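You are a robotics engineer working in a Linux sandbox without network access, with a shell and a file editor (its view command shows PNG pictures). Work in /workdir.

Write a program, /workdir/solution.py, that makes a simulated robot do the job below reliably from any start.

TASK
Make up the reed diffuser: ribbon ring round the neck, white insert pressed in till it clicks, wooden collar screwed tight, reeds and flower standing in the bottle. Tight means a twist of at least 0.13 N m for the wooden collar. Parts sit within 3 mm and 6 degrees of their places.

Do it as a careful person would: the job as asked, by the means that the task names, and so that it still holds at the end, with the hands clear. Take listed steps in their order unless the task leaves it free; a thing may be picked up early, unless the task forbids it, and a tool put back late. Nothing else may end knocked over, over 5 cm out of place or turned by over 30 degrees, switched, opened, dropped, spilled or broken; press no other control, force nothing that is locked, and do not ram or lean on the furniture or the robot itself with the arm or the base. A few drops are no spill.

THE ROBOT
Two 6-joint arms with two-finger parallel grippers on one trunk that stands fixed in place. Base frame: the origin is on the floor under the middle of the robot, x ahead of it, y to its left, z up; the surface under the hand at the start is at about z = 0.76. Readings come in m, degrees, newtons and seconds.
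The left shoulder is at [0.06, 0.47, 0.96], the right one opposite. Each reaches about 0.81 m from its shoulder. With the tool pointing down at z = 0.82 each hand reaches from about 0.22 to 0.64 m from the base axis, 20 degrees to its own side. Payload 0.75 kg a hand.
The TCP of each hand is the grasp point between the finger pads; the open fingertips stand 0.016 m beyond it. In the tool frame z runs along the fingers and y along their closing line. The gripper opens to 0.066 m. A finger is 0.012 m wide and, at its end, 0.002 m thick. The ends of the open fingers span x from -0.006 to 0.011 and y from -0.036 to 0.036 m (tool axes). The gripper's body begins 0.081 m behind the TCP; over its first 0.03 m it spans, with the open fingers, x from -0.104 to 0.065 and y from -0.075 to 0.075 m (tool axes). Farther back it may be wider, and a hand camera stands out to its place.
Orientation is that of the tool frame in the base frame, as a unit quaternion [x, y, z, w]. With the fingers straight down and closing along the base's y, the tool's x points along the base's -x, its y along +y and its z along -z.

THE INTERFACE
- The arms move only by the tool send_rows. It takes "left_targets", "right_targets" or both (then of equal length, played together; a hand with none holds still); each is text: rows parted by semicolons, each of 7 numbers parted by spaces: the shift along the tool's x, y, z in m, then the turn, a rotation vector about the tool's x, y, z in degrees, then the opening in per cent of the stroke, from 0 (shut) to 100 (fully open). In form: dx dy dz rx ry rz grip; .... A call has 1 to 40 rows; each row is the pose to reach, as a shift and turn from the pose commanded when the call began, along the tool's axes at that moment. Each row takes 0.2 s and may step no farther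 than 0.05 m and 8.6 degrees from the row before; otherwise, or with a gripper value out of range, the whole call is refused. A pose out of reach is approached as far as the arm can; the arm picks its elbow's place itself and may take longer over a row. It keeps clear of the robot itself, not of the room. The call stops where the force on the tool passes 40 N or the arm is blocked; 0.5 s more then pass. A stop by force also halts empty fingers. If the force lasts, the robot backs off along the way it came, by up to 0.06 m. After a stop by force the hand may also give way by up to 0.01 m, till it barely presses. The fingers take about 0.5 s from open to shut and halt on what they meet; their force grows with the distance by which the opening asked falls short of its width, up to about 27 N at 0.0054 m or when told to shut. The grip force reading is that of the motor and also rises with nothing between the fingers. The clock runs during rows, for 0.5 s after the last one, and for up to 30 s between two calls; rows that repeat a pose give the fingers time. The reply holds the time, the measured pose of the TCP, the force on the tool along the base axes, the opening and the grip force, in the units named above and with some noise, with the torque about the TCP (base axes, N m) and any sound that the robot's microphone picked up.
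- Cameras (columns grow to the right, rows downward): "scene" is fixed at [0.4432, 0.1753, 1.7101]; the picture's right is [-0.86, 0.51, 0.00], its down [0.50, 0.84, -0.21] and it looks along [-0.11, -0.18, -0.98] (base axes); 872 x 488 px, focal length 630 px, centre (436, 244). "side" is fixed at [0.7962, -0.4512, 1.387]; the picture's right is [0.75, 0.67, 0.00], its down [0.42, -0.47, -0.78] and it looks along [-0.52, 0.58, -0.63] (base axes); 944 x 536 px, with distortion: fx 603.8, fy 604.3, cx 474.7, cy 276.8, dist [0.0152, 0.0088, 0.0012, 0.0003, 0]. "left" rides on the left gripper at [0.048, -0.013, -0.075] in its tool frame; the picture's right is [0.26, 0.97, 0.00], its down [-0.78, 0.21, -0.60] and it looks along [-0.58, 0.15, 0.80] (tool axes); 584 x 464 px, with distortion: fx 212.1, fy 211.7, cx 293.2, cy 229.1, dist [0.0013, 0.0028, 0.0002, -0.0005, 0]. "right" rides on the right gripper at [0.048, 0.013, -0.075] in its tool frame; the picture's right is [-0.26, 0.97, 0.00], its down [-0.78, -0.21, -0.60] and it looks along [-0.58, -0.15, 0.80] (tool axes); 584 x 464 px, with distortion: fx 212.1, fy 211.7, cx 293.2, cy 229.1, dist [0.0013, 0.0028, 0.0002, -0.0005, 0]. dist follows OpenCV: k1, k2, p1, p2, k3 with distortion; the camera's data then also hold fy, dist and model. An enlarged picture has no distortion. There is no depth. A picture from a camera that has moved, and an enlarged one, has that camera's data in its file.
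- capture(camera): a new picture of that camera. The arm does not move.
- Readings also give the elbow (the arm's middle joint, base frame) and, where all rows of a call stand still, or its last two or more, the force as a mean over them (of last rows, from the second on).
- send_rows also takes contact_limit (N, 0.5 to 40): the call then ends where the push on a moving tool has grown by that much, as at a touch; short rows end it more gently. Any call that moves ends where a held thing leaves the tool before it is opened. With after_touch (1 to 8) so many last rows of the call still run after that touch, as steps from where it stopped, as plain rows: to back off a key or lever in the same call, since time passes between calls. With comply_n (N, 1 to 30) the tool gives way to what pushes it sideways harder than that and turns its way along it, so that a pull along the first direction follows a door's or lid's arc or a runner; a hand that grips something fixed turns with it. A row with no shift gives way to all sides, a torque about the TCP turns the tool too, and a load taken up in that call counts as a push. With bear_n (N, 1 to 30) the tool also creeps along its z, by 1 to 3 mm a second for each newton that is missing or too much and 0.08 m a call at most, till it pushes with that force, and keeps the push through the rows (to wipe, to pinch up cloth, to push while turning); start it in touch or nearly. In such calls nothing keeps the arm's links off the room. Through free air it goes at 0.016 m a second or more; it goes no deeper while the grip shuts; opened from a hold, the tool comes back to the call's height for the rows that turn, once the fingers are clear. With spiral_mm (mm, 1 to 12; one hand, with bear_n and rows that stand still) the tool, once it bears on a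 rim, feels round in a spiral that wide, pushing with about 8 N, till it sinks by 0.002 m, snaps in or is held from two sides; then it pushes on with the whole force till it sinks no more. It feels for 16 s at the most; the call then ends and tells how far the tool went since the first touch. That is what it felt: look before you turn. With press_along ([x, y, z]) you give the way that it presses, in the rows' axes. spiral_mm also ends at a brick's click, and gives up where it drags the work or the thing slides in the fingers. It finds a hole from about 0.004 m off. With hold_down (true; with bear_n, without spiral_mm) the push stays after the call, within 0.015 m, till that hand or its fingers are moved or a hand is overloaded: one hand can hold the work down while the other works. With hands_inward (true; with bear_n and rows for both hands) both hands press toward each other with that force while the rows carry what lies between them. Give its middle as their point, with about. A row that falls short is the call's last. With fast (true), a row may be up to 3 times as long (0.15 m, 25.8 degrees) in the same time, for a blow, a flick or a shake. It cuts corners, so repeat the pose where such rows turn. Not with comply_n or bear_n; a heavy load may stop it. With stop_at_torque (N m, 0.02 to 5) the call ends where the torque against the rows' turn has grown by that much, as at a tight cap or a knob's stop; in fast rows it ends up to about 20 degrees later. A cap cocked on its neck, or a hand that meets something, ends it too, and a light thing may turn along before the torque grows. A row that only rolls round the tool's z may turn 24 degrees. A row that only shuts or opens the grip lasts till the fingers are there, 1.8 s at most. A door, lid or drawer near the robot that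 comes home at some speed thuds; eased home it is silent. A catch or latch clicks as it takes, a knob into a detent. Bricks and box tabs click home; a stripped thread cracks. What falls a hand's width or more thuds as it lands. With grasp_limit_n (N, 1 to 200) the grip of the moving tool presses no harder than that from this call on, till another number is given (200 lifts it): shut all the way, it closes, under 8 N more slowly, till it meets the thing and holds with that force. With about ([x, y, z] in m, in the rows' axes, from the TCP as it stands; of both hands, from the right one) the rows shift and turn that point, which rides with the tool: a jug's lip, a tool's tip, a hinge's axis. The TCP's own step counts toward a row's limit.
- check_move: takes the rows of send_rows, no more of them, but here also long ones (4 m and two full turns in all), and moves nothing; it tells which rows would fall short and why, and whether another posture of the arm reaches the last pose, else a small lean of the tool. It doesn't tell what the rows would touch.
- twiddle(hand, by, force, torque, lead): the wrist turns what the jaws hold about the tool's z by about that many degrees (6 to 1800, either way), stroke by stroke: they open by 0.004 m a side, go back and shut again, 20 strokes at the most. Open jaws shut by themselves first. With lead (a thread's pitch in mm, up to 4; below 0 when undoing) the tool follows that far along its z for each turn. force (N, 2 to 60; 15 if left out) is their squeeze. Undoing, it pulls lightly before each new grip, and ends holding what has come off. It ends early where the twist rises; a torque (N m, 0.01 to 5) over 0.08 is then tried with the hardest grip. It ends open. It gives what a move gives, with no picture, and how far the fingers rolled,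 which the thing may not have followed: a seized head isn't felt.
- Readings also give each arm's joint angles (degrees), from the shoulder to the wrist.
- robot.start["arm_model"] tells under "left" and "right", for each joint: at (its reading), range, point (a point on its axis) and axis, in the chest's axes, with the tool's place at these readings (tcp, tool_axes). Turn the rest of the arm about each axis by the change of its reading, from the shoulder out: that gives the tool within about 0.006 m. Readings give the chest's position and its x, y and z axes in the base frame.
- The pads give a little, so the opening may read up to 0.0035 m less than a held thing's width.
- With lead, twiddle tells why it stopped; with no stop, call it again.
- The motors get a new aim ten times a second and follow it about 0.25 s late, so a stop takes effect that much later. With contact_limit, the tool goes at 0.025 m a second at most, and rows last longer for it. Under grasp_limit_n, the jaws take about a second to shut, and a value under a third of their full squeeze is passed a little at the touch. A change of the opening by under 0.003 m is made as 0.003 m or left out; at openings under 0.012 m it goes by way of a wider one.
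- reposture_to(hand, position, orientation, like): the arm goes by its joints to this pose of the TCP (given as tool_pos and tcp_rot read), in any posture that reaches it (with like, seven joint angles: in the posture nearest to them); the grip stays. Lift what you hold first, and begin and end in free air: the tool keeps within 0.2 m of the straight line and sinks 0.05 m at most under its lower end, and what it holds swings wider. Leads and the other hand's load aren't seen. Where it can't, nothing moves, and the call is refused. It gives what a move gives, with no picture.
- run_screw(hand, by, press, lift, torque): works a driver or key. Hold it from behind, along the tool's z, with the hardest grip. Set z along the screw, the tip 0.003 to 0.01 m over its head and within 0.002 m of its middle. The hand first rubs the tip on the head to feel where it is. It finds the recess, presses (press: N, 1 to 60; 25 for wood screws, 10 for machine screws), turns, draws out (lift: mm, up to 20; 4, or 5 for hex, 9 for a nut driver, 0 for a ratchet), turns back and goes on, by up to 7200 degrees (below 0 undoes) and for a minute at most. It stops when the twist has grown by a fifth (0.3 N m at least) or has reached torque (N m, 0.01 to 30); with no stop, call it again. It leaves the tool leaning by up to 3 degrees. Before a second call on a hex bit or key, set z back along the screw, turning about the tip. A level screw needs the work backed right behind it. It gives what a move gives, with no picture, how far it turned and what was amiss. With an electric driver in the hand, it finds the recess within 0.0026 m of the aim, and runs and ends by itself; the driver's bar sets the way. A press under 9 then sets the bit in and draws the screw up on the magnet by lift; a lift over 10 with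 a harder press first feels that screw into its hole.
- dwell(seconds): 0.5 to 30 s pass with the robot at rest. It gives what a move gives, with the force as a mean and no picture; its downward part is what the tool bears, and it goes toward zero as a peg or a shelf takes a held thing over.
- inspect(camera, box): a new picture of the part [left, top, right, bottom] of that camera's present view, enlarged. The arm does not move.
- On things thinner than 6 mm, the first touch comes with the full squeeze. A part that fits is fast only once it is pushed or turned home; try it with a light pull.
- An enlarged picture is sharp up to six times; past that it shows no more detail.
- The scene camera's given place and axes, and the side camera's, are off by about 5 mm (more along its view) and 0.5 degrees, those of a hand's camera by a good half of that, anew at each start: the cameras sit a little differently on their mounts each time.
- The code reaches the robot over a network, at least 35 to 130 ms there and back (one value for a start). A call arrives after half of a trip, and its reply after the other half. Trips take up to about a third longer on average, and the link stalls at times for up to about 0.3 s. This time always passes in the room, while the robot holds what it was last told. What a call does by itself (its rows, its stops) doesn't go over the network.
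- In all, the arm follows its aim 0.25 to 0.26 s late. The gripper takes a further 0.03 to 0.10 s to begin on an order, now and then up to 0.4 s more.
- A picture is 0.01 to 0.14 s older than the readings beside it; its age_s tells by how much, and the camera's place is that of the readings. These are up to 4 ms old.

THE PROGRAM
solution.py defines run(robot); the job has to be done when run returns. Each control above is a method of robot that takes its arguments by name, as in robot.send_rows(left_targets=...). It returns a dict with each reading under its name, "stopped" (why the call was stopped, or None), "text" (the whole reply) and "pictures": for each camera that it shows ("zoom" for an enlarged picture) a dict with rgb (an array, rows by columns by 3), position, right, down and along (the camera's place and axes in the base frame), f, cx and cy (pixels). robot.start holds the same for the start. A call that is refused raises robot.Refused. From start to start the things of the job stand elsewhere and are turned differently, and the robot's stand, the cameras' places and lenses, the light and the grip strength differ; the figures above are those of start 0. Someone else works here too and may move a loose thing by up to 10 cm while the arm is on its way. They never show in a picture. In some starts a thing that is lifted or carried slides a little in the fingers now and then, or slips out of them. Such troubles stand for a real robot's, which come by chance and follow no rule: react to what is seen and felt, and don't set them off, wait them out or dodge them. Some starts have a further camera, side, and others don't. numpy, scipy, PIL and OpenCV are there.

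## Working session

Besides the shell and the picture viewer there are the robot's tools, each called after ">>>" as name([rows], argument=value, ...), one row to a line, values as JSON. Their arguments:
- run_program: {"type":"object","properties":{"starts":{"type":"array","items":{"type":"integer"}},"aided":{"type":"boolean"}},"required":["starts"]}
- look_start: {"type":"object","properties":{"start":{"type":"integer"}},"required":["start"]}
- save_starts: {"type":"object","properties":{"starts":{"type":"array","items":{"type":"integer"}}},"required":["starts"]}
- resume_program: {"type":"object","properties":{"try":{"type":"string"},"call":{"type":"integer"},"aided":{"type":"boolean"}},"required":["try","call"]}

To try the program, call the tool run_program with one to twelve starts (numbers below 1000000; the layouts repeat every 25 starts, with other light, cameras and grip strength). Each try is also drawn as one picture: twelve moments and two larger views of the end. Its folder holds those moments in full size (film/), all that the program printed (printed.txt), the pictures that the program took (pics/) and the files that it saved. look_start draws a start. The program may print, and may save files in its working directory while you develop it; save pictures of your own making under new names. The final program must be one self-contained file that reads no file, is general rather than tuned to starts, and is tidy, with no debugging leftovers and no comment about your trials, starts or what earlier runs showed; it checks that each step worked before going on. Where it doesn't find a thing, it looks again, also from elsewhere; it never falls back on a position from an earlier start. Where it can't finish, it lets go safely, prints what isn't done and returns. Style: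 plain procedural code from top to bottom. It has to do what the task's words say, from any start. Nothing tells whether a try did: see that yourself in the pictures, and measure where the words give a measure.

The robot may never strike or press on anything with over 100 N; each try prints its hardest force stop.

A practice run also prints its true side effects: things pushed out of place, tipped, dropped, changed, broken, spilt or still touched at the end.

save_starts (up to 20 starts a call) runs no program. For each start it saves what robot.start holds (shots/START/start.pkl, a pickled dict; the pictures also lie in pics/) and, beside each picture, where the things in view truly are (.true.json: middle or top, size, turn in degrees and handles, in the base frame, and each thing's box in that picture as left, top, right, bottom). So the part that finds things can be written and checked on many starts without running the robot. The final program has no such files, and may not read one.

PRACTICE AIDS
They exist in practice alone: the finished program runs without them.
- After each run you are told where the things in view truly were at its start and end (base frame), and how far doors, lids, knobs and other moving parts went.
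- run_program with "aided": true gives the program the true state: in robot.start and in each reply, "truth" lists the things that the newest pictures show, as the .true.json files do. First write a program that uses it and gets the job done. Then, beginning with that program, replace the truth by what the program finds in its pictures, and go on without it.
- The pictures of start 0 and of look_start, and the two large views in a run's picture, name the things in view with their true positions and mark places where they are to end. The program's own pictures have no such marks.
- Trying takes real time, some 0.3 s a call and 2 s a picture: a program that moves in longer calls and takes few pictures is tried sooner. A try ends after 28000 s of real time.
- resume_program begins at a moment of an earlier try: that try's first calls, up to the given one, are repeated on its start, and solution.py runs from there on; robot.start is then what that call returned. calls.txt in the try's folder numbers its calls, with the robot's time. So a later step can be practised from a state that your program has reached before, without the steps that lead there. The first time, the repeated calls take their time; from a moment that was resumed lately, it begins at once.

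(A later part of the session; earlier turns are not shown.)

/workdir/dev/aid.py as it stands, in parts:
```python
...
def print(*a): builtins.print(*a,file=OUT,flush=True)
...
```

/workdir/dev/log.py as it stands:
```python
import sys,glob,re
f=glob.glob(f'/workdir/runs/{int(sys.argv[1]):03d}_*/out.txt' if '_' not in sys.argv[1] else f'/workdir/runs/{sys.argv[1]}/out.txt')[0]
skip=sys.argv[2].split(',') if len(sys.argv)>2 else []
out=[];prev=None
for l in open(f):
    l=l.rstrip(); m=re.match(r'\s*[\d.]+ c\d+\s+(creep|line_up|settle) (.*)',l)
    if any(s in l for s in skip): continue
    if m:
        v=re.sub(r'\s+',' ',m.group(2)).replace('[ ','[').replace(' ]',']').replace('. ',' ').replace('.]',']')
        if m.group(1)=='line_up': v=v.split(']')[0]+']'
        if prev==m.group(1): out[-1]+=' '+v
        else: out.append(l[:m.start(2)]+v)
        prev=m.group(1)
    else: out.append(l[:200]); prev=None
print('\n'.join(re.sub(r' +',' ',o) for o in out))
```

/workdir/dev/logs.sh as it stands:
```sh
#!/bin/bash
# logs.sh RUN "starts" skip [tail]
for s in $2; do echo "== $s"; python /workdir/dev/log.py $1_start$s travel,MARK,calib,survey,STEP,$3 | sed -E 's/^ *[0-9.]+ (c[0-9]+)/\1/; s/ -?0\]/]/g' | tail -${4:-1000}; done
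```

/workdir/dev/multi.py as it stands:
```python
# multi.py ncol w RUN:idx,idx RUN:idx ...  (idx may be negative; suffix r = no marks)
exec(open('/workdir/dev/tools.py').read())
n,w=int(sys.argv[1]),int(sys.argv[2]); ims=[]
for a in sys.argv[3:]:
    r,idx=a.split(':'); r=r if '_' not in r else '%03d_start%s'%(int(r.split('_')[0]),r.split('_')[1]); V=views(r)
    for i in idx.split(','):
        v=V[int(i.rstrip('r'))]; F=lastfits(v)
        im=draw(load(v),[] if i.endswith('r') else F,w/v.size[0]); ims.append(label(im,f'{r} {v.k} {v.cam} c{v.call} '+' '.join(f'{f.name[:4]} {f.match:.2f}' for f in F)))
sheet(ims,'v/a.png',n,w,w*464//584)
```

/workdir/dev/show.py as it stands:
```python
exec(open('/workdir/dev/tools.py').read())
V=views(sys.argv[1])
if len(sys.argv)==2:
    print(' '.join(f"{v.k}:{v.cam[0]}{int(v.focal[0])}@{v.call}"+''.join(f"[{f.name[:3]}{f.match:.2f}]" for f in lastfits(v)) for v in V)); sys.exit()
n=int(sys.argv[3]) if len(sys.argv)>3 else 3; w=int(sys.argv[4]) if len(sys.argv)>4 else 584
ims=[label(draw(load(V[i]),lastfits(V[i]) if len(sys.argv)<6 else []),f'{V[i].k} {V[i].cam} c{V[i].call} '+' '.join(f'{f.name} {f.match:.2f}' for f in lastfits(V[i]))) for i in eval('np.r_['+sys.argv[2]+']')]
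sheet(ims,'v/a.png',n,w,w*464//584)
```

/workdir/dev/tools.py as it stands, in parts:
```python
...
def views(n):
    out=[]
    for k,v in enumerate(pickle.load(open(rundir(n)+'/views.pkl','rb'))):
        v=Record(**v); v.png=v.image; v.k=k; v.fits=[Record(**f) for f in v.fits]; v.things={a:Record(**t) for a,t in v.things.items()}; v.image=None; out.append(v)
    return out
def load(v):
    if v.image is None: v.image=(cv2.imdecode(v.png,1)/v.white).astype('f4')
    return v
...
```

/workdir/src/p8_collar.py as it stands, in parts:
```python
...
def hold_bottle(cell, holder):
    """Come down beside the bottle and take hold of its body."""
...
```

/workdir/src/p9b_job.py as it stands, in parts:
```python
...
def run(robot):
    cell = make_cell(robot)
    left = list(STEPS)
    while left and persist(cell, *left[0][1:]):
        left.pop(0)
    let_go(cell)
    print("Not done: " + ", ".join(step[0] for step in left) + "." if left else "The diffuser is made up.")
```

>>> run_program(starts=[2,4,7,10], aided=true)

```text
start 2: the program ran to its end; ended at 863 s after 663 calls; force stops 0; side effects: none; picture: runs/057_start2/film.png
truly, at the start (base frame, m): diffuser bottle middle [0.442, 0.08, 0.819], turned 37.0 degrees; ribbon ring middle [0.345, 0.209, 0.764], turned -168.0 degrees; reed middle [0.308, 0.047, 0.859], turned -89.0 degrees; reed middle [0.31, -0.028, 0.859], turned -89.0 degrees; reed middle [0.36, 0.049, 0.859], turned -89.0 degrees; wood flower middle [0.446, 0.246, 0.771], turned -168.0 degrees; neck insert middle [0.391, -0.13, 0.766], turned 104.0 degrees; wooden collar middle [0.249, 0.109, 0.772], turned 96.0 degrees; reed block middle [0.335, 0.01, 0.777], turned -89.0 degrees; fern gift bow middle [0.603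, 0.291, 0.986], turned -88.0 degrees; 35 dollar hang tag middle [0.392, 0.348, 0.76], turned 175.0 degrees; fern gift bag front handle middle [0.621, 0.295, 1.003], turned -88.0 degrees; 50 dollar hang tag middle [0.449, 0.343, 0.76], turned 178.0 degrees; clear cap middle [0.65, 0.259, 0.934], turned -85.0 degrees; 25 dollar hang tag middle [0.238, 0.387, 0.76], turned 177.0 degrees; fern gift bag back handle middle [0.667, 0.3, 1.009], turned -90.0 degrees
truly, at the end (base frame, m): diffuser bottle middle [0.442, 0.084, 0.819], turned 41.0 degrees; ribbon ring middle [0.441, 0.086, 0.856], turned -149.0 degrees; reed middle [0.443, 0.079, 0.866], turned -33.0 degrees; reed middle [0.445, 0.083, 0.866], turned 157.0 degrees; reed middle [0.444, 0.087, 0.867], turned -158.0 degrees; wood flower middle [0.441, 0.086, 0.889], turned 127.0 degrees; neck insert middle [0.442, 0.084, 0.874], turned 17.0 degrees; wooden collar middle [0.442, 0.084, 0.875], turned 13.0 degrees; fern gift bow middle [0.603, 0.291, 0.986], turned -88.0 degrees; 25 dollar hang tag middle [0.238, 0.387, 0.76], turned 177.0 degrees; fern gift bag front handle middle [0.621, 0.295, 1.003], turned -88.0 degrees; 35 dollar hang tag middle [0.392, 0.348, 0.76], turned 175.0 degrees; fern gift bag back handle middle [0.667, 0.3, 1.009], turned -90.0 degrees; 50 dollar hang tag middle [0.449, 0.343, 0.76], turned 178.0 degrees; bottle cap middle [0.644, 0.334, 0.914], turned -83.0 degrees; tape backing middle [0.524, -0.336, 0.76], its own corners [[0.56, -0.316, 0.76], [0.486, -0.32, 0.76], [0.488, -0.356, 0.76], [0.563, -0.352, 0.76]], 100% lying open
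Trouble: the collar isn't where it was.
Trouble: the collar has slipped in the fingers.
Trouble: the reed has slipped in the fingers.
end 862.8 663

start 4: the program ran to its end; ended at 697 s after 495 calls; force stops 0; side effects: none; picture: runs/057_start4/film.png
truly, at the start (base frame, m): diffuser bottle middle [0.489, 0.086, 0.819], turned -109.0 degrees; ribbon ring middle [0.327, 0.234, 0.764], turned 123.0 degrees; reed middle [0.443, -0.045, 0.859], turned -70.0 degrees; reed middle [0.468, -0.116, 0.859], turned -70.0 degrees; reed middle [0.492, -0.028, 0.859], turned -70.0 degrees; wood flower middle [0.346, 0.141, 0.771], turned -101.0 degrees; neck insert middle [0.348, -0.01, 0.766], turned -133.0 degrees; wooden collar middle [0.359, -0.124, 0.772], turned 9.0 degrees; reed block middle [0.48, -0.072, 0.777], turned -70.0 degrees; fern gift bow middle [0.653, 0.241, 0.986], turned -88.0 degrees; 25 dollar hang tag middle [0.288, 0.337, 0.76], turned 177.0 degrees; 35 dollar hang tag middle [0.345, 0.337, 0.76], turned 180.0 degrees; fern gift bag front handle middle [0.671, 0.245, 1.003], turned -88.0 degrees; 50 dollar hang tag middle [0.402, 0.337, 0.76], turned -177.0 degrees; fern gift bag back handle middle [0.717, 0.25, 1.009], turned -90.0 degrees; tape roll middle [0.661, -0.28, 0.769], turned -90.0 degrees
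truly, at the end (base frame, m): diffuser bottle middle [0.505, 0.04, 0.819], turned -81.0 degrees; ribbon ring middle [0.509, 0.039, 0.856], turned 73.0 degrees; reed middle [0.509, 0.041, 0.866], turned 34.0 degrees; reed middle [0.505, 0.042, 0.866], turned -124.0 degrees; reed middle [0.506, 0.038, 0.866], turned -81.0 degrees; wood flower middle [0.505, 0.037, 0.889], turned 147.0 degrees; neck insert middle [0.505, 0.04, 0.874], turned -61.0 degrees; wooden collar middle [0.505, 0.04, 0.88], turned -92.0 degrees; 35 dollar hang tag middle [0.345, 0.337, 0.76], turned 180.0 degrees; 25 dollar hang tag middle [0.288, 0.337, 0.76], turned 177.0 degrees; 50 dollar hang tag middle [0.402, 0.337, 0.76], turned -177.0 degrees; fern gift bow middle [0.653, 0.241, 0.986], turned -88.0 degrees; fern gift bag front handle middle [0.671, 0.245, 1.003], turned -88.0 degrees; tape backing middle [0.574, -0.386, 0.76], its own corners [[0.61, -0.366, 0.76], [0.536, -0.37, 0.76], [0.538, -0.406, 0.76], [0.613, -0.402, 0.76]], 100% lying open
Trouble: the bottle isn't where it was.
Trouble: the bottle isn't where it was.
end 697.3 495

start 7: the program ran to its end; ended at 684 s after 528 calls; force stops 0; side effects: none; picture: runs/057_start7/film.png
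truly, at the start (base frame, m): diffuser bottle middle [0.44, -0.081, 0.819], turned -111.0 degrees; ribbon ring middle [0.294, 0.225, 0.765], turned 154.0 degrees; reed middle [0.285, -0.007, 0.859], turned -103.0 degrees; reed middle [0.268, -0.08, 0.859], turned -103.0 degrees; reed middle [0.336, -0.019, 0.859], turned -103.0 degrees; wood flower middle [0.51, -0.207, 0.771], turned -88.0 degrees; neck insert middle [0.274, 0.059, 0.766], turned 124.0 degrees; wooden collar middle [0.381, 0.054, 0.772], turned 3.0 degrees; fern gift bow middle [0.603, 0.191, 0.986], turned -88.0 degrees; reed block middle [0.302, -0.05, 0.777], turned -103.0 degrees; fern gift bag front handle middle [0.621, 0.195, 1.003], turned -88.0 degrees; clear cap middle [0.65, 0.159, 0.934], turned -86.0 degrees; fern gift bag back handle middle [0.667, 0.2, 1.009], turned -90.0 degrees; 50 dollar hang tag middle [0.353, 0.287, 0.76], turned -177.0 degrees; 35 dollar hang tag middle [0.295, 0.287, 0.76], turned 180.0 degrees; bottle cap middle [0.644, 0.233, 0.914], turned -83.0 degrees
truly, at the end (base frame, m): diffuser bottle middle [0.414, -0.141, 0.785], turned -64.0 degrees; ribbon ring middle [0.383, -0.162, 0.783], turned -56.0 degrees; reed middle [0.285, -0.007, 0.859], turned -103.0 degrees; reed middle [0.268, -0.08, 0.859], turned -103.0 degrees; reed middle [0.336, -0.019, 0.859], turned -103.0 degrees; wood flower middle [0.595, -0.36, 0.772], turned -73.0 degrees; neck insert middle [0.368, -0.171, 0.785], turned 123.0 degrees; wooden collar middle [0.359, -0.178, 0.782], turned -72.0 degrees; tape backing middle [0.524, -0.436, 0.76], its own corners [[0.56, -0.416, 0.76], [0.485, -0.421, 0.76], [0.488, -0.457, 0.76], [0.563, -0.452, 0.76]], 100% lying open; 50 dollar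 hang tag middle [0.353, 0.287, 0.76], turned -177.0 degrees; 35 dollar hang tag middle [0.295, 0.287, 0.76], turned 180.0 degrees; 25 dollar hang tag middle [0.238, 0.287, 0.76], turned 177.0 degrees; fern gift bow middle [0.603, 0.191, 0.986], turned -88.0 degrees; fern gift bag front handle middle [0.621, 0.195, 1.003], turned -88.0 degrees
Trouble: the bottle isn't where it was.
Trouble: the hand doesn't get down to the bottle.
Trouble: the bottle isn't to be seen.
Trouble: the bottle isn't to be seen.
Trouble: the bottle isn't to be seen.
Trouble: the bottle isn't to be seen.
Trouble: the bottle isn't to be seen.

  File "solution.py", line 2207, in persist
    dbg_trouble(cell)  #DBG
    ~~~~~~~~~~~^^^^^^
  File "solution.py", line 2306, in dbg_trouble
    if _ST.troubles>=7: raise SystemError('too many troubles')
                        ^^^^^^^^^^^^^^^^^^^^^^^^^^^^^^^^^^^^^^
SystemError: too many troubles

start 10: the program ran to its end; ended at 873 s after 728 calls; force stops 0; side effects: none; picture: runs/057_start10/film.png
truly, at the start (base frame, m): diffuser bottle middle [0.481, -0.008, 0.819], turned -59.0 degrees; ribbon ring middle [0.343, -0.029, 0.764], turned 79.0 degrees; reed middle [0.415, -0.133, 0.859], turned -91.0 degrees; reed middle [0.415, -0.208, 0.859], turned -91.0 degrees; reed middle [0.467, -0.133, 0.859], turned -91.0 degrees; wood flower middle [0.579, -0.283, 0.772], turned 151.0 degrees; neck insert middle [0.282, -0.038, 0.766], turned -138.0 degrees; wooden collar middle [0.287, -0.136, 0.772], turned -133.0 degrees; 35 dollar hang tag middle [0.345, 0.137, 0.76], turned 180.0 degrees; 25 dollar hang tag middle [0.288, 0.137, 0.76], turned 177.0 degrees; 50 dollar hang tag middle [0.402, 0.137, 0.76], turned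 -177.0 degrees; reed block middle [0.441, -0.171, 0.777], turned -91.0 degrees; fern gift bow middle [0.653, 0.041, 0.986], turned -88.0 degrees; fern gift bag front handle middle [0.671, 0.045, 1.003], turned -88.0 degrees; packed bath pouf middle [0.646, 0.067, 0.815], turned -86.0 degrees; bottle cap middle [0.694, 0.083, 0.914], turned -83.0 degrees
truly, at the end (base frame, m): diffuser bottle middle [0.447, -0.043, 0.819], turned -73.0 degrees; ribbon ring middle [0.45, -0.043, 0.856], turned 86.0 degrees; reed middle [0.448, -0.048, 0.867], turned -66.0 degrees; reed middle [0.451, -0.045, 0.867], turned 92.0 degrees; reed middle [0.446, -0.039, 0.866], turned 120.0 degrees; wood flower middle [0.447, -0.043, 0.89], turned 90.0 degrees; neck insert middle [0.447, -0.043, 0.874], turned -135.0 degrees; wooden collar middle [0.447, -0.043, 0.875], turned -143.0 degrees; tape backing middle [0.574, -0.586, 0.76], its own corners [[0.61, -0.566, 0.76], [0.536, -0.57, 0.76], [0.538, -0.606, 0.76], [0.613, -0.602, 0.76]], 100% lying open
Trouble: the ring isn't where it was.
end 873.4 728
```

```bash
cd /workdir && cp -r src old/src_057
echo; dev/logs.sh 057 "7" line_up,creep 2000 | grep -n -A22 "on neck collar" | cut -c1-190; dev/logs.sh 057 "4" line_up,creep 2000 | grep -A42 "on neck collar" | cut -c1-190
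```

```text
99:c310 on neck collar 0.96 [-1.9 -1.2 4.6] [0.6 0.7]
100-c310 TRUE collar [ 0.442 -0.081 0.869] yaw -30.0 tilt 0
101-c310 screw right [ 45. 44. 55. 0. 80. -73.] 60 1.08 0.07 [44. 55. 69. 89. 40. 66.]
102-c314 side view 0.94 [-1.5 -1.8 5.5]
103-c319 borne -0.89 -2.19 31.4
104-c320 TROUBLE the hand doesn't get down to the bottle
105-c321 TRUE ring [ 0.4306 -0.0825 0.8515] yaw -61.0 tilt 47
106-c321 TRUE insert [ 0.423 -0.084 0.8625] yaw 101.0 tilt 33
107-c321 TRUE collar [ 0.418 -0.085 0.863] yaw -30.0 tilt 37
108-c321 TRUE bottle [ 0.451 -0.077 0.764] yaw -110.0 tilt 33
109-c321 TRUE flower [0.51, -0.207, 0.771] yaw -88.0 tilt 85
110-c321 TRUE reeds [([0.285, -0.007, 0.859], 1), ([0.268, -0.08, 0.859], 1), ([0.336, -0.019, 0.859], 1)]
111-c363 TROUBLE the bottle isn't to be seen
112-c364 TRUE ring [ 0.3855 -0.1603 0.7785] yaw -56.0 tilt 89
113-c364 TRUE insert [ 0.368 -0.171 0.7785] yaw 123.0 tilt 89
114-c364 TRUE collar [ 0.359 -0.178 0.77 ] yaw -72.0 tilt 108
115-c364 TRUE bottle [ 0.414 -0.141 0.726] yaw -64.0 tilt 89
116-c364 TRUE flower [0.595, -0.36, 0.772] yaw -73.0 tilt 85
117-c364 TRUE reeds [([0.285, -0.007, 0.859], 1), ([0.268, -0.08, 0.859], 1), ([0.336, -0.019, 0.859], 1)]
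118-c404 TROUBLE the bottle isn't to be seen
119-c405 TRUE ring [ 0.3855 -0.1603 0.7785] yaw -56.0 tilt 89
120-c405 TRUE insert [ 0.368 -0.171 0.7785] yaw 123.0 tilt 89
121-c405 TRUE collar [ 0.359 -0.178 0.77 ] yaw -72.0 tilt 108
c228 on neck collar 0.99 [-2.4 1.5 4.4] [ 0.1 -0.4]
c228 TRUE collar [0.485 0.085 0.869] yaw 25.0 tilt 0
c228 screw left [42. 52. 40. 0. 87. 88.] 60 0.98 0.081 [ 64. 60. 60. -93. 41. -66.]
c232 side view 0.88 [-3.6 0.8 3.8]
c239 hold 0.0474 [-1.3 1.8 0.6] -0.7
c242 CMP collar [-3.6 -1.8 -0.5] 4.0 3
c259 stroke 60 [0.06 0.05 0.02 0.03 0.05 0.05] 0.0368 [479.2 88. 884.8]
c268 stroke 120 [0.02 0.04 0.04 0.08 0.04 0.08] 0.0368 [479.3 88.7 880.9]
c275 tight 153 0.05 [0.02 0.03 0.05 0.05 0.02 0.04 0.04 0.08 0.04 0.08 0.02 0.12 0.07 0.4 ]
c282 TRUE collar [0.476 0.09 0.868] yaw -121.0 tilt 0
c282 TRUE bottle [0.476 0.09 0.76 ] yaw -110.0 tilt 0
c282 take 1 right [22. 52. 56. 65. 98. 69.] 70 1.87
c285 block 0.95 130
c285 seen 1 [ 0.1 -0.2 0. ]
c294 opening 0.0018
c295 TRUE block [ 0.479 -0.073 0.76 ] yaw -70.0 tilt 0
c295 entry reed right [ 58. 39. 54. -42. 29. -135.] 1.87
c298 vantages 224 [1.49 1.57] 0.83 [[-0.2, 0.19, 0.15], [0.03, 0.18, 0.13]]
c300 watch 0.9 [12.6 -1.3 2.4] 0.92
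c302 watch 0.91 [ 8.1 -1.1 0.3] 0.78
c302 stick [[11.2, -4.8, -0.0], [9.6, -9.0, -0.2]]
c308 watch 0.95 [ 9.4 -2.1 -1.4] 0.93
c310 watch 0.93 [12. -3.1 -0.3] 0.88
c310 stick [[-0.9, 1.2, -0.0], [-1.4, 1.2, -0.0]]
c310 miss [-2.6 -1.9 0. ]
c320 watch 0.86 [12. -2.7 0.7] 0.87
c322 watch 0.94 [10.1 -3. -1.9] 0.92
c322 stick [[0.1, 0.2, -0.0], [-0.1, 0.1, -0.0]]
c322 miss [-1.9 -1.3 0. ]
c326 righted [-0.3 0.2 2.4 3.4 -2.2]
c327 righted [-0.6 1.2 3.2 1.9 -2.1]
c328 watch 0.92 [11.1 -4. -3.4] 0.92
c329 in bottle [0.476, 0.09, 0.819] 0 [([1.0, 4.0, 78.0], 11)]
c332 free bottle [0.476, 0.09, 0.819] 0 [([2.0, 1.0, 46.0], 11)]
c333 take 3 right [ 68. 52. 54. -69. 90. -71.] 70 1.86
c336 block 0.95 146
c336 seen 3 [-0.7 -0.7 0. ]
c341 opening 0.0028
c342 TRUE block [ 0.479 -0.073 0.76 ] yaw -70.0 tilt 0
c342 entry reed right [ 58. 39. 54. -43. 28. -134.] 1.87
c344 vantages 242 [1.54 1.67] 0.87 [[-0.11, 0.17, 0.17], [0.07, 0.15, 0.25]]
c346 watch 0.84 [12.8 -4.3 -0.2] 0.85
c348 watch 0.86 [ 9.3 -2.5 2. ] 0.78
```

```bash
cd /workdir && python dev/show.py 057_start7 | tr ' ' '\n' | grep -E "@3(1[0-9]|2[0-9])" | tr '\n' ' '; python dev/show.py 057_start4 | tr ' ' '\n' | grep -E "@2(2[0-9]|3[0-9]|4[0-9])" | tr '\n' ' '; echo; grep -A14 "c310 screw" runs/057_start7/out.txt | cut -c1-150 | head -12; ls runs/057_start7/*.pkl runs/057_start4/*.pkl | xargs -n1 basename | tr '\n' ' '; for s in 2 10; do grep -E "screw|hold|stroke|tight|TROUBLE" runs/057_start$s/out.txt | cut -c8-130; done
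```

```text
93:r1019@310[col0.96] 94:l569@314[col0.94] 95:s561@321 96:s561@326 97:s3375@327[bot0.30] 98:s3352@328[bot0.31] 99:s3375@329[bot0.32] 69:l694@223[col1.00] 70:l472@227[bot0.62] 71:l932@228[col0.99] 72:r556@232[col0.88] 73:l611@242[col0.97] 
 398.4 c310 screw right [ 45.  44.  55.   0.  80. -73.] 60 1.08 0.07 [44. 55. 69. 89. 40. 66.]
 400.0 c311    travel right 0 2 [ -8. -28. 108.   3.  80.  -6.] [0.071 0.221]
 403.4 c312    travel left 5 3 [44. 47. 69. 89. 40. 66.] [0.221 0.027]
 408.8 c314    side view 0.94 [-1.5 -1.8  5.5]
 408.8 c314    line_up [ 2.5 -3.9 -0. ] [-0.5 -0.1  0.3]
 410.8 c315    line_up [-3.   2.2 -0. ] [ 0.6  0.2 -0.1]
 411.9 c316    line_up [ 1.  -0.2 -0. ] [-0.8  1.7  1.7]
 413.7 c317    line_up [-0.9 -0.  -0. ] [0.  0.6 0.2]
 416.9 c319    borne -0.89 -2.19 31.4
 417.9 c320 TROUBLE the hand doesn't get down to the bottle
 417.9 c321    TRUE ring [ 0.4306 -0.0825  0.8515] yaw -61.0 tilt 47
 417.9 c321    TRUE insert [ 0.423  -0.084   0.8625] yaw 101.0 tilt 33
cell_s10_493.pkl cell_s1_50.pkl cell_s2_50.pkl cell_s3_99.pkl cell_s4_165.pkl cell_s5_187.pkl cell_s6_187.pkl cell_s7_228.pkl cell_s8_282.pkl cell_s9_430.pkl cell_t1_385.pkl cell_t2_449.pkl views.pkl cell_s1_52.pkl cell_s2_52.pkl cell_s3_126.pkl cell_s4_195.pkl cell_s5_234.pkl cell_s6_234.pkl cell_s7_310.pkl cell_t1_200.pkl cell_t2_321.pkl cell_t3_364.pkl cell_t4_405.pkl cell_t5_446.pkl cell_t6_487.pkl cell_t7_528.pkl views.pkl c256 TROUBLE the collar isn't where it was
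c286 TROUBLE the collar has slipped in the fingers
c345 STEP tightening the collar
c345 screw left [ 43.  45.  54.   4.  84. -18.] 60 1.07 0.07 [44. 57. 65. 85. 44. 74.]
c353    hold 0.046 [1.5 0.3 2. ] 0.3
c367    stroke 60 [0.05 0.04 0.06 0.02 0.06 0.04] 0.0378 [451.9  85.3 885.7]
c376    stroke 120 [0.06 0.04 0.03 0.07 0.04 0.06] 0.0376 [452.   85.6 884.9]
c385    stroke 180 [ 0.04  0.02 -0.01  0.08  0.07  0.05] 0.0376 [451.8  84.8 884.6]
c394    stroke 240 [0.05 0.04 0.06 0.05 0.07 0.03] 0.0369 [451.8  86.2 882.7]
c403    stroke 300 [0.06 0.05 0.06 0.02 0.04 0.03] 0.0369 [451.3  86.  882.1]
c412    stroke 360 [0.04 0.03 0.03 0.05 0.05 0.  ] 0.0367 [451.4  85.6 881.3]
c421    stroke 420 [0.03 0.05 0.05 0.04 0.07 0.03] 0.0367 [450.5  85.5 880.8]
c430    stroke 480 [ 0.04  0.01  0.08 -0.04  0.01  0.06] 0.0367 [450.1  84.3 881.1]
c439    stroke 540 [0.05 0.04 0.06 0.03 0.04 0.06] 0.0367 [450.3  84.7 881. ]
c448    stroke 600 [0.09 0.03 0.   0.05 0.04 0.08] 0.0367 [451.   85.4 881. ]
c457    stroke 660 [0.04 0.07 0.07 0.03 0.07 0.08] 0.0367 [450.6  84.9 880.8]
c469    stroke 722 [0.04 0.1  0.12 0.13 0.16 0.21] 0.0369 [451.1  84.8 881.4]
c474    tight 728 0.05 [0.03 0.07 0.08 0.   0.01 0.02 0.04 0.1  0.12 0.13 0.16 0.21 0.24 0.26]
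c572 TROUBLE the reed has slipped in the fingers
c86 TROUBLE the ring isn't where it was
c416 STEP tightening the collar
c416 screw right [ 47.  53.  38.   4.  88. -71.] 60 1.08 0.07 [41. 51. 78. 92. 42. 62.]
c426    hold 0.0458 [-0.6  0.8  1.9] -0.1
c443    stroke 60 [0.05 0.05 0.03 0.05 0.05 0.06] 0.0378 [445.7 -44.  885.8]
c452    stroke 120 [0.01 0.04 0.07 0.03 0.03 0.03] 0.0378 [445.7 -44.  885.8]
c461    stroke 180 [0.06 0.   0.04 0.06 0.04 0.07] 0.0378 [445.3 -45.2 882.2]
c470    stroke 240 [0.02 0.   0.03 0.08 0.04 0.04] 0.0378 [445.2 -45.3 882.1]
c479    stroke 300 [0.08 0.04 0.03 0.08 0.04 0.  ] 0.0378 [444.8 -45.6 882. ]
c488    stroke 360 [0.   0.07 0.03 0.07 0.06 0.04] 0.0378 [444.6 -45.8 879.1]
c497    stroke 420 [0.08 0.05 0.07 0.04 0.03 0.05] 0.0374 [444.8 -45.6 879.7]
c506    stroke 480 [0.03 0.04 0.03 0.01 0.01 0.07] 0.0371 [444.5 -46.1 879.3]
c515    stroke 540 [0.06 0.05 0.04 0.04 0.06 0.05] 0.0367 [444.6 -45.6 878.7]
c524    stroke 600 [0.04 0.05 0.05 0.04 0.05 0.04] 0.0367 [445.4 -44.9 880.1]
c533    stroke 660 [ 0.02  0.07  0.02  0.03 -0.01  0.02] 0.0367 [444.5 -45.6 878.9]
c543    stroke 723 [0.08 0.04 0.03 0.1  0.09 0.25] 0.0367 [445.5 -44.9 882.1]
c549    tight 732 0.04 [ 0.02  0.03 -0.01  0.02  0.07  0.08  0.04  0.03  0.1   0.09  0.25  0.23  0.19  0.27]
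```

```bash
cd /workdir && python dev/multi.py 2 640 57_7:94,95r 57_4:72,73 && python - <<'EOF'
import cv2
a=cv2.imread('/workdir/v/a.png'); print(a.shape)
EOF
ls runs/057_start7/film | tr '\n' ' '; grep -n "" runs/057_start7/calls.txt | sed -n '317,322p' | cut -c1-260
```

```text
(1016, 1280, 3)
00_0s.png 01_36s.png 02_88s.png 03_129s.png 04_183s.png 05_256s.png 06_359s.png 07_477s.png 08_533s.png 09_582s.png 10_638s.png 11_684s.png 317:317 413.7 s send_rows
318:318 415.7 s send_rows
319:319 416.9 s send_rows
320:320 417.9 s send_rows
321:321 417.9 s capture
322:322 418.9 s send_rows
```

View /workdir/v/a.png

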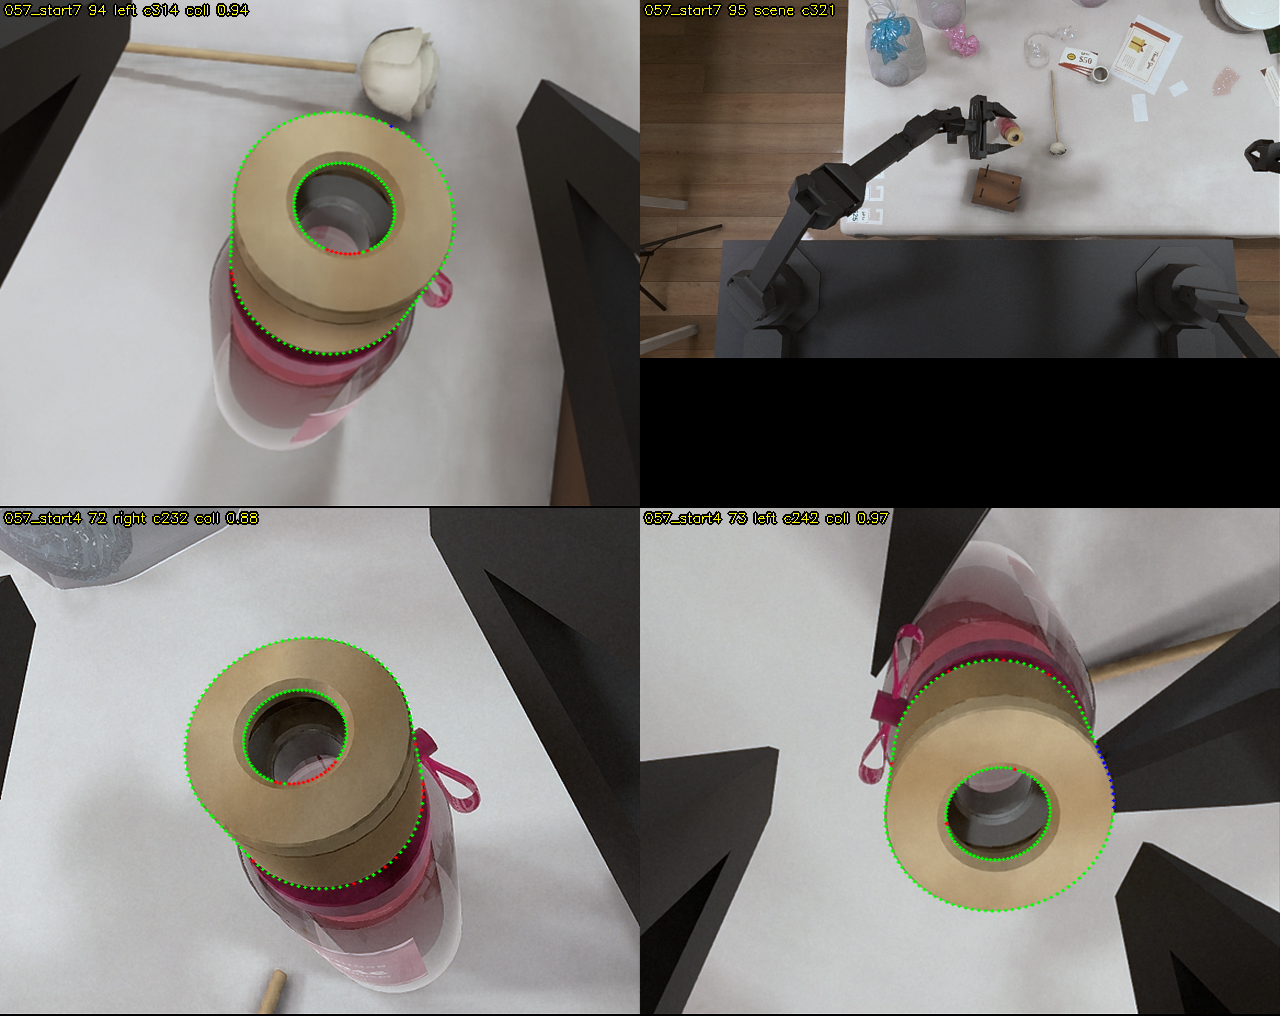

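```bash
cd /workdir && f(){ dev/logs.sh 057 "$1" line_up,creep,TRUE,CMP 2000 | grep -B$2 -A$3 "TROUBLE" | cut -c1-150; }; f 2 4 5; f 4 3 1; f 10 3 2; grep -A7 TROUBLE runs/057_start2/out.txt | grep -E "TRUE (collar|reeds)" | cut -c1-170; grep -A7 TROUBLE runs/057_start4/out.txt | grep -E "TRUE bottle";  grep -A7 TROUBLE runs/057_start10/out.txt | grep -E "TRUE ring"; grep -h righted runs/057*/out.txt | awk 'NR%2==0' | cut -c8-70 | head -12
```

```text
c250 pressed True [ 0.3 -1.2 18.6] [-0.1 -1.5 -1.5] [-0.2 2.2 0.6 -0.2 -0.2 0.1]
c252 place 0.98
c252 take collar left [ 60. 29. 106. 4. 48. -122.] 0 1.93
c256 seen collar [58.9 -2.6] 1.0
c256 TROUBLE the collar isn't where it was
c266 take collar left [47. 33. 97. 17. 50. 96.] 10 1.36
c269 seen collar [-0.4 -1.1] 0.99
c274 seen collar [-0.1 0. ] 0.98
c279 at grasp [-2.4567 0.4945 -1.4516]
c280 opening 0.0378
c282 swung collar 0.78 [-1.6 0.2 -2.3] [-3.9 5.9]
c284 seen bottle [-0.6 0. ] 0.74
c285 bottle 0.72
c286 swung collar 0.62 [ 0.1 -0.1 0.7] [-5.8 4.8]
c286 TROUBLE the collar has slipped in the fingers
c301 seen collar [-0.9 0.3] 0.97
c301 take collar left [ 33. 21. 122. 4. 40. 2.] 0 1.99
c304 seen collar [0.4 0.2] 0.96
c308 seen collar [-0.3 0. ] 0.97
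c312 at grasp [-0.1211 -0.5152 -0.3218]
--
c567 opening 0.0016
c568 entry reed right [ 51. 34. 64. 43. 27. 136.] 1.87
c570 vantages 335 [1.54 1.9 ] 0.96 [[-0.14, 0.14, 0.17], [0.12, 0.22, 0.14]]
c572 watch 0.68 [ 1.1 -3.3 -0.9] 0.34
c572 TROUBLE the reed has slipped in the fingers
c587 entry reed right [ 51. 33. 64. 42. 27. 136.] 1.87
c589 vantages 334 [1.53 1.84] 0.89 [[-0.1, 0.13, 0.18], [0.1, 0.21, 0.19]]
c591 watch 0.72 [-2.3 -1.3 -2. ] 0.65
c593 watch 0.93 [-1.2 -0.8 0.2] 0.82
c593 stick [[-2.3, 0.0, -0.1], [0.9, -0.6, 0.0]]
c379 opening 0.0018
c380 entry reed right [ 48. 39. 53. 38. 29. 138.] 1.87
c382 vantages 337 [1.56 1.65] 0.79 [[-0.07, 0.16, 0.12], [0.1, 0.21, 0.13]]
c384 TROUBLE the bottle isn't where it was
c396 entry reed right [ 49. 38. 55. 37. 28. 139.] 1.88
--
c442 opening 0.0014
c443 entry flower left [ 64. 40. 69. -91. 85. -75.] 1.83
c446 vantages 105 [1.7 0.62] 0.74 [[0.11, -0.21, 0.12], [-0.08, -0.23, 0.24]]
c448 TROUBLE the bottle isn't where it was
c459 entry flower left [ 63. 47. 55. -91. 76. -82.] 1.82
c79 take ring right [ 57. 46. 73. 4. 60. -91.] 0 1.95
c82 seen ring [-0.1 -0.3] 0.91
c86 seen ring [ -3. -76.2] 0.91
c86 TROUBLE the ring isn't where it was
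c98 take ring right [ 54. 31. 103. -3. 36. 31.] 10 1.94
c101 seen ring [-1.5 0.3] 0.95
 323.9 c257    TRUE collar [0.313 0.109 0.76 ] yaw 91.0 tilt 0
 323.9 c257    TRUE reeds [([0.308, 0.047, 0.859], 1), ([0.31, -0.028, 0.859], 1), ([0.36, 0.049, 0.859], 1)]
 361.1 c287    TRUE collar [0.442 0.078 0.926] yaw -11.0 tilt 5
 361.1 c287    TRUE reeds [([0.308, 0.047, 0.859], 1), ([0.31, -0.028, 0.859], 1), ([0.36, 0.049, 0.859], 1)]
 717.4 c573    TRUE collar [0.442 0.084 0.863] yaw 13.0 tilt 0
 717.4 c573    TRUE reeds [([0.445, 0.082, 0.866], 10), ([0.443, 0.086, 0.866], 11), ([0.439, 0.078, 1.077], 4)]
 527.5 c385    TRUE bottle [0.476 0.09  0.76 ] yaw -110.0 tilt 0
 626.8 c449    TRUE bottle [0.505 0.04  0.76 ] yaw -81.0 tilt 0
 141.0 c87    TRUE ring [ 0.3372 -0.1048  0.7595] yaw 67.0 tilt 0
c590    righted [ 0.7  2.1  0.3 -0.  -0.6]
c633    righted [ 0.6  0.9  1.4  0.1 -3.4]
c673    righted [ 0.1  1.5  0.9  0.6 -2.2]
c715    righted [ 0.1  0.1  2.6  0.5 -2.6]
c514    righted [-0.   0.7  1.7  3.9 -0.3]
c550    righted [-0.5 -0.2  1.2  3.4 -3.3]
c607    righted [-1.2 -0.5  2.1  4.  -3.9]
c651    righted [ 0.3 -1.1  0.5 -1.4 -2.4]
c327    righted [-0.6  1.2  3.2  1.9 -2.1]
c361    righted [ 0.8 -0.1  2.6  2.  -1.6]
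c418    righted [ 2.   1.3  1.6  3.5 -1.9]
c482    righted [-0.1  0.2  3.1 -0.2 -4.8]
```

```bash
cd /workdir && grep -E "(in|free) bottle|seen|take" runs/057_start4/out.txt | tail -11 | cut -c8-90; cat > dev/at.py <<'EOF'
# at.py ncol w RUN:call,call ... -> v/a.png (views by call number)
import sys,subprocess,pickle
out=[]
for a in sys.argv[3:]:
    r,cs=a.split(':'); n='%03d_start%s'%(int(r.split('_')[0]),r.split('_')[1]); V=pickle.load(open(f'/workdir/runs/{n}/views.pkl','rb'))
    out.append(r+':'+','.join(str(min(range(len(V)),key=lambda i:abs(V[i]['call']-int(c.rstrip('r')))))+'r'*c.endswith('r') for c in cs.split(',')))
subprocess.run(['python','/workdir/dev/multi.py']+sys.argv[1:3]+out)
EOF
python dev/at.py 3 520 57_2:282,286,572 57_4:384,448,227
```

```text
c336    seen 3 [-0.7 -0.7  0. ]
c363    in bottle [0.476, 0.09, 0.819] 0 [([2.0, 1.0, 73.0], 12), ([1.0, 1.0, 46.0]
c366    free bottle [0.476, 0.09, 0.819] 0 [([4.0, -2.0, 47.0], 10), ([1.0, 2.0, 46
c367 take 2 right [28. 54. 52. 71. 79. 78.] 70 1.85
c371    seen 2 [ 0.2 -0.5  0. ]
c420    in bottle [0.477, 0.09, 0.819] 1 [([3.0, 0.0, 47.0], 10), ([0.0, 3.0, 47.0]
c423    free bottle [0.476, 0.09, 0.819] 0 [([4.0, 0.0, 47.0], 8), ([0.0, 2.0, 47.0
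c430 take flower left [ 54.  29. 107.   2.  48.  41.] 5 1.83
c433    seen flower [0.1 0.3 0. ]
c484    in bottle [0.505, 0.04, 0.819] 0 [([4.0, 1.0, 47.0], 8), ([0.0, 2.0, 47.0],
c487    free bottle [0.505, 0.04, 0.819] 0 [([4.0, 1.0, 47.0], 8), ([0.0, 2.0, 47.0
```

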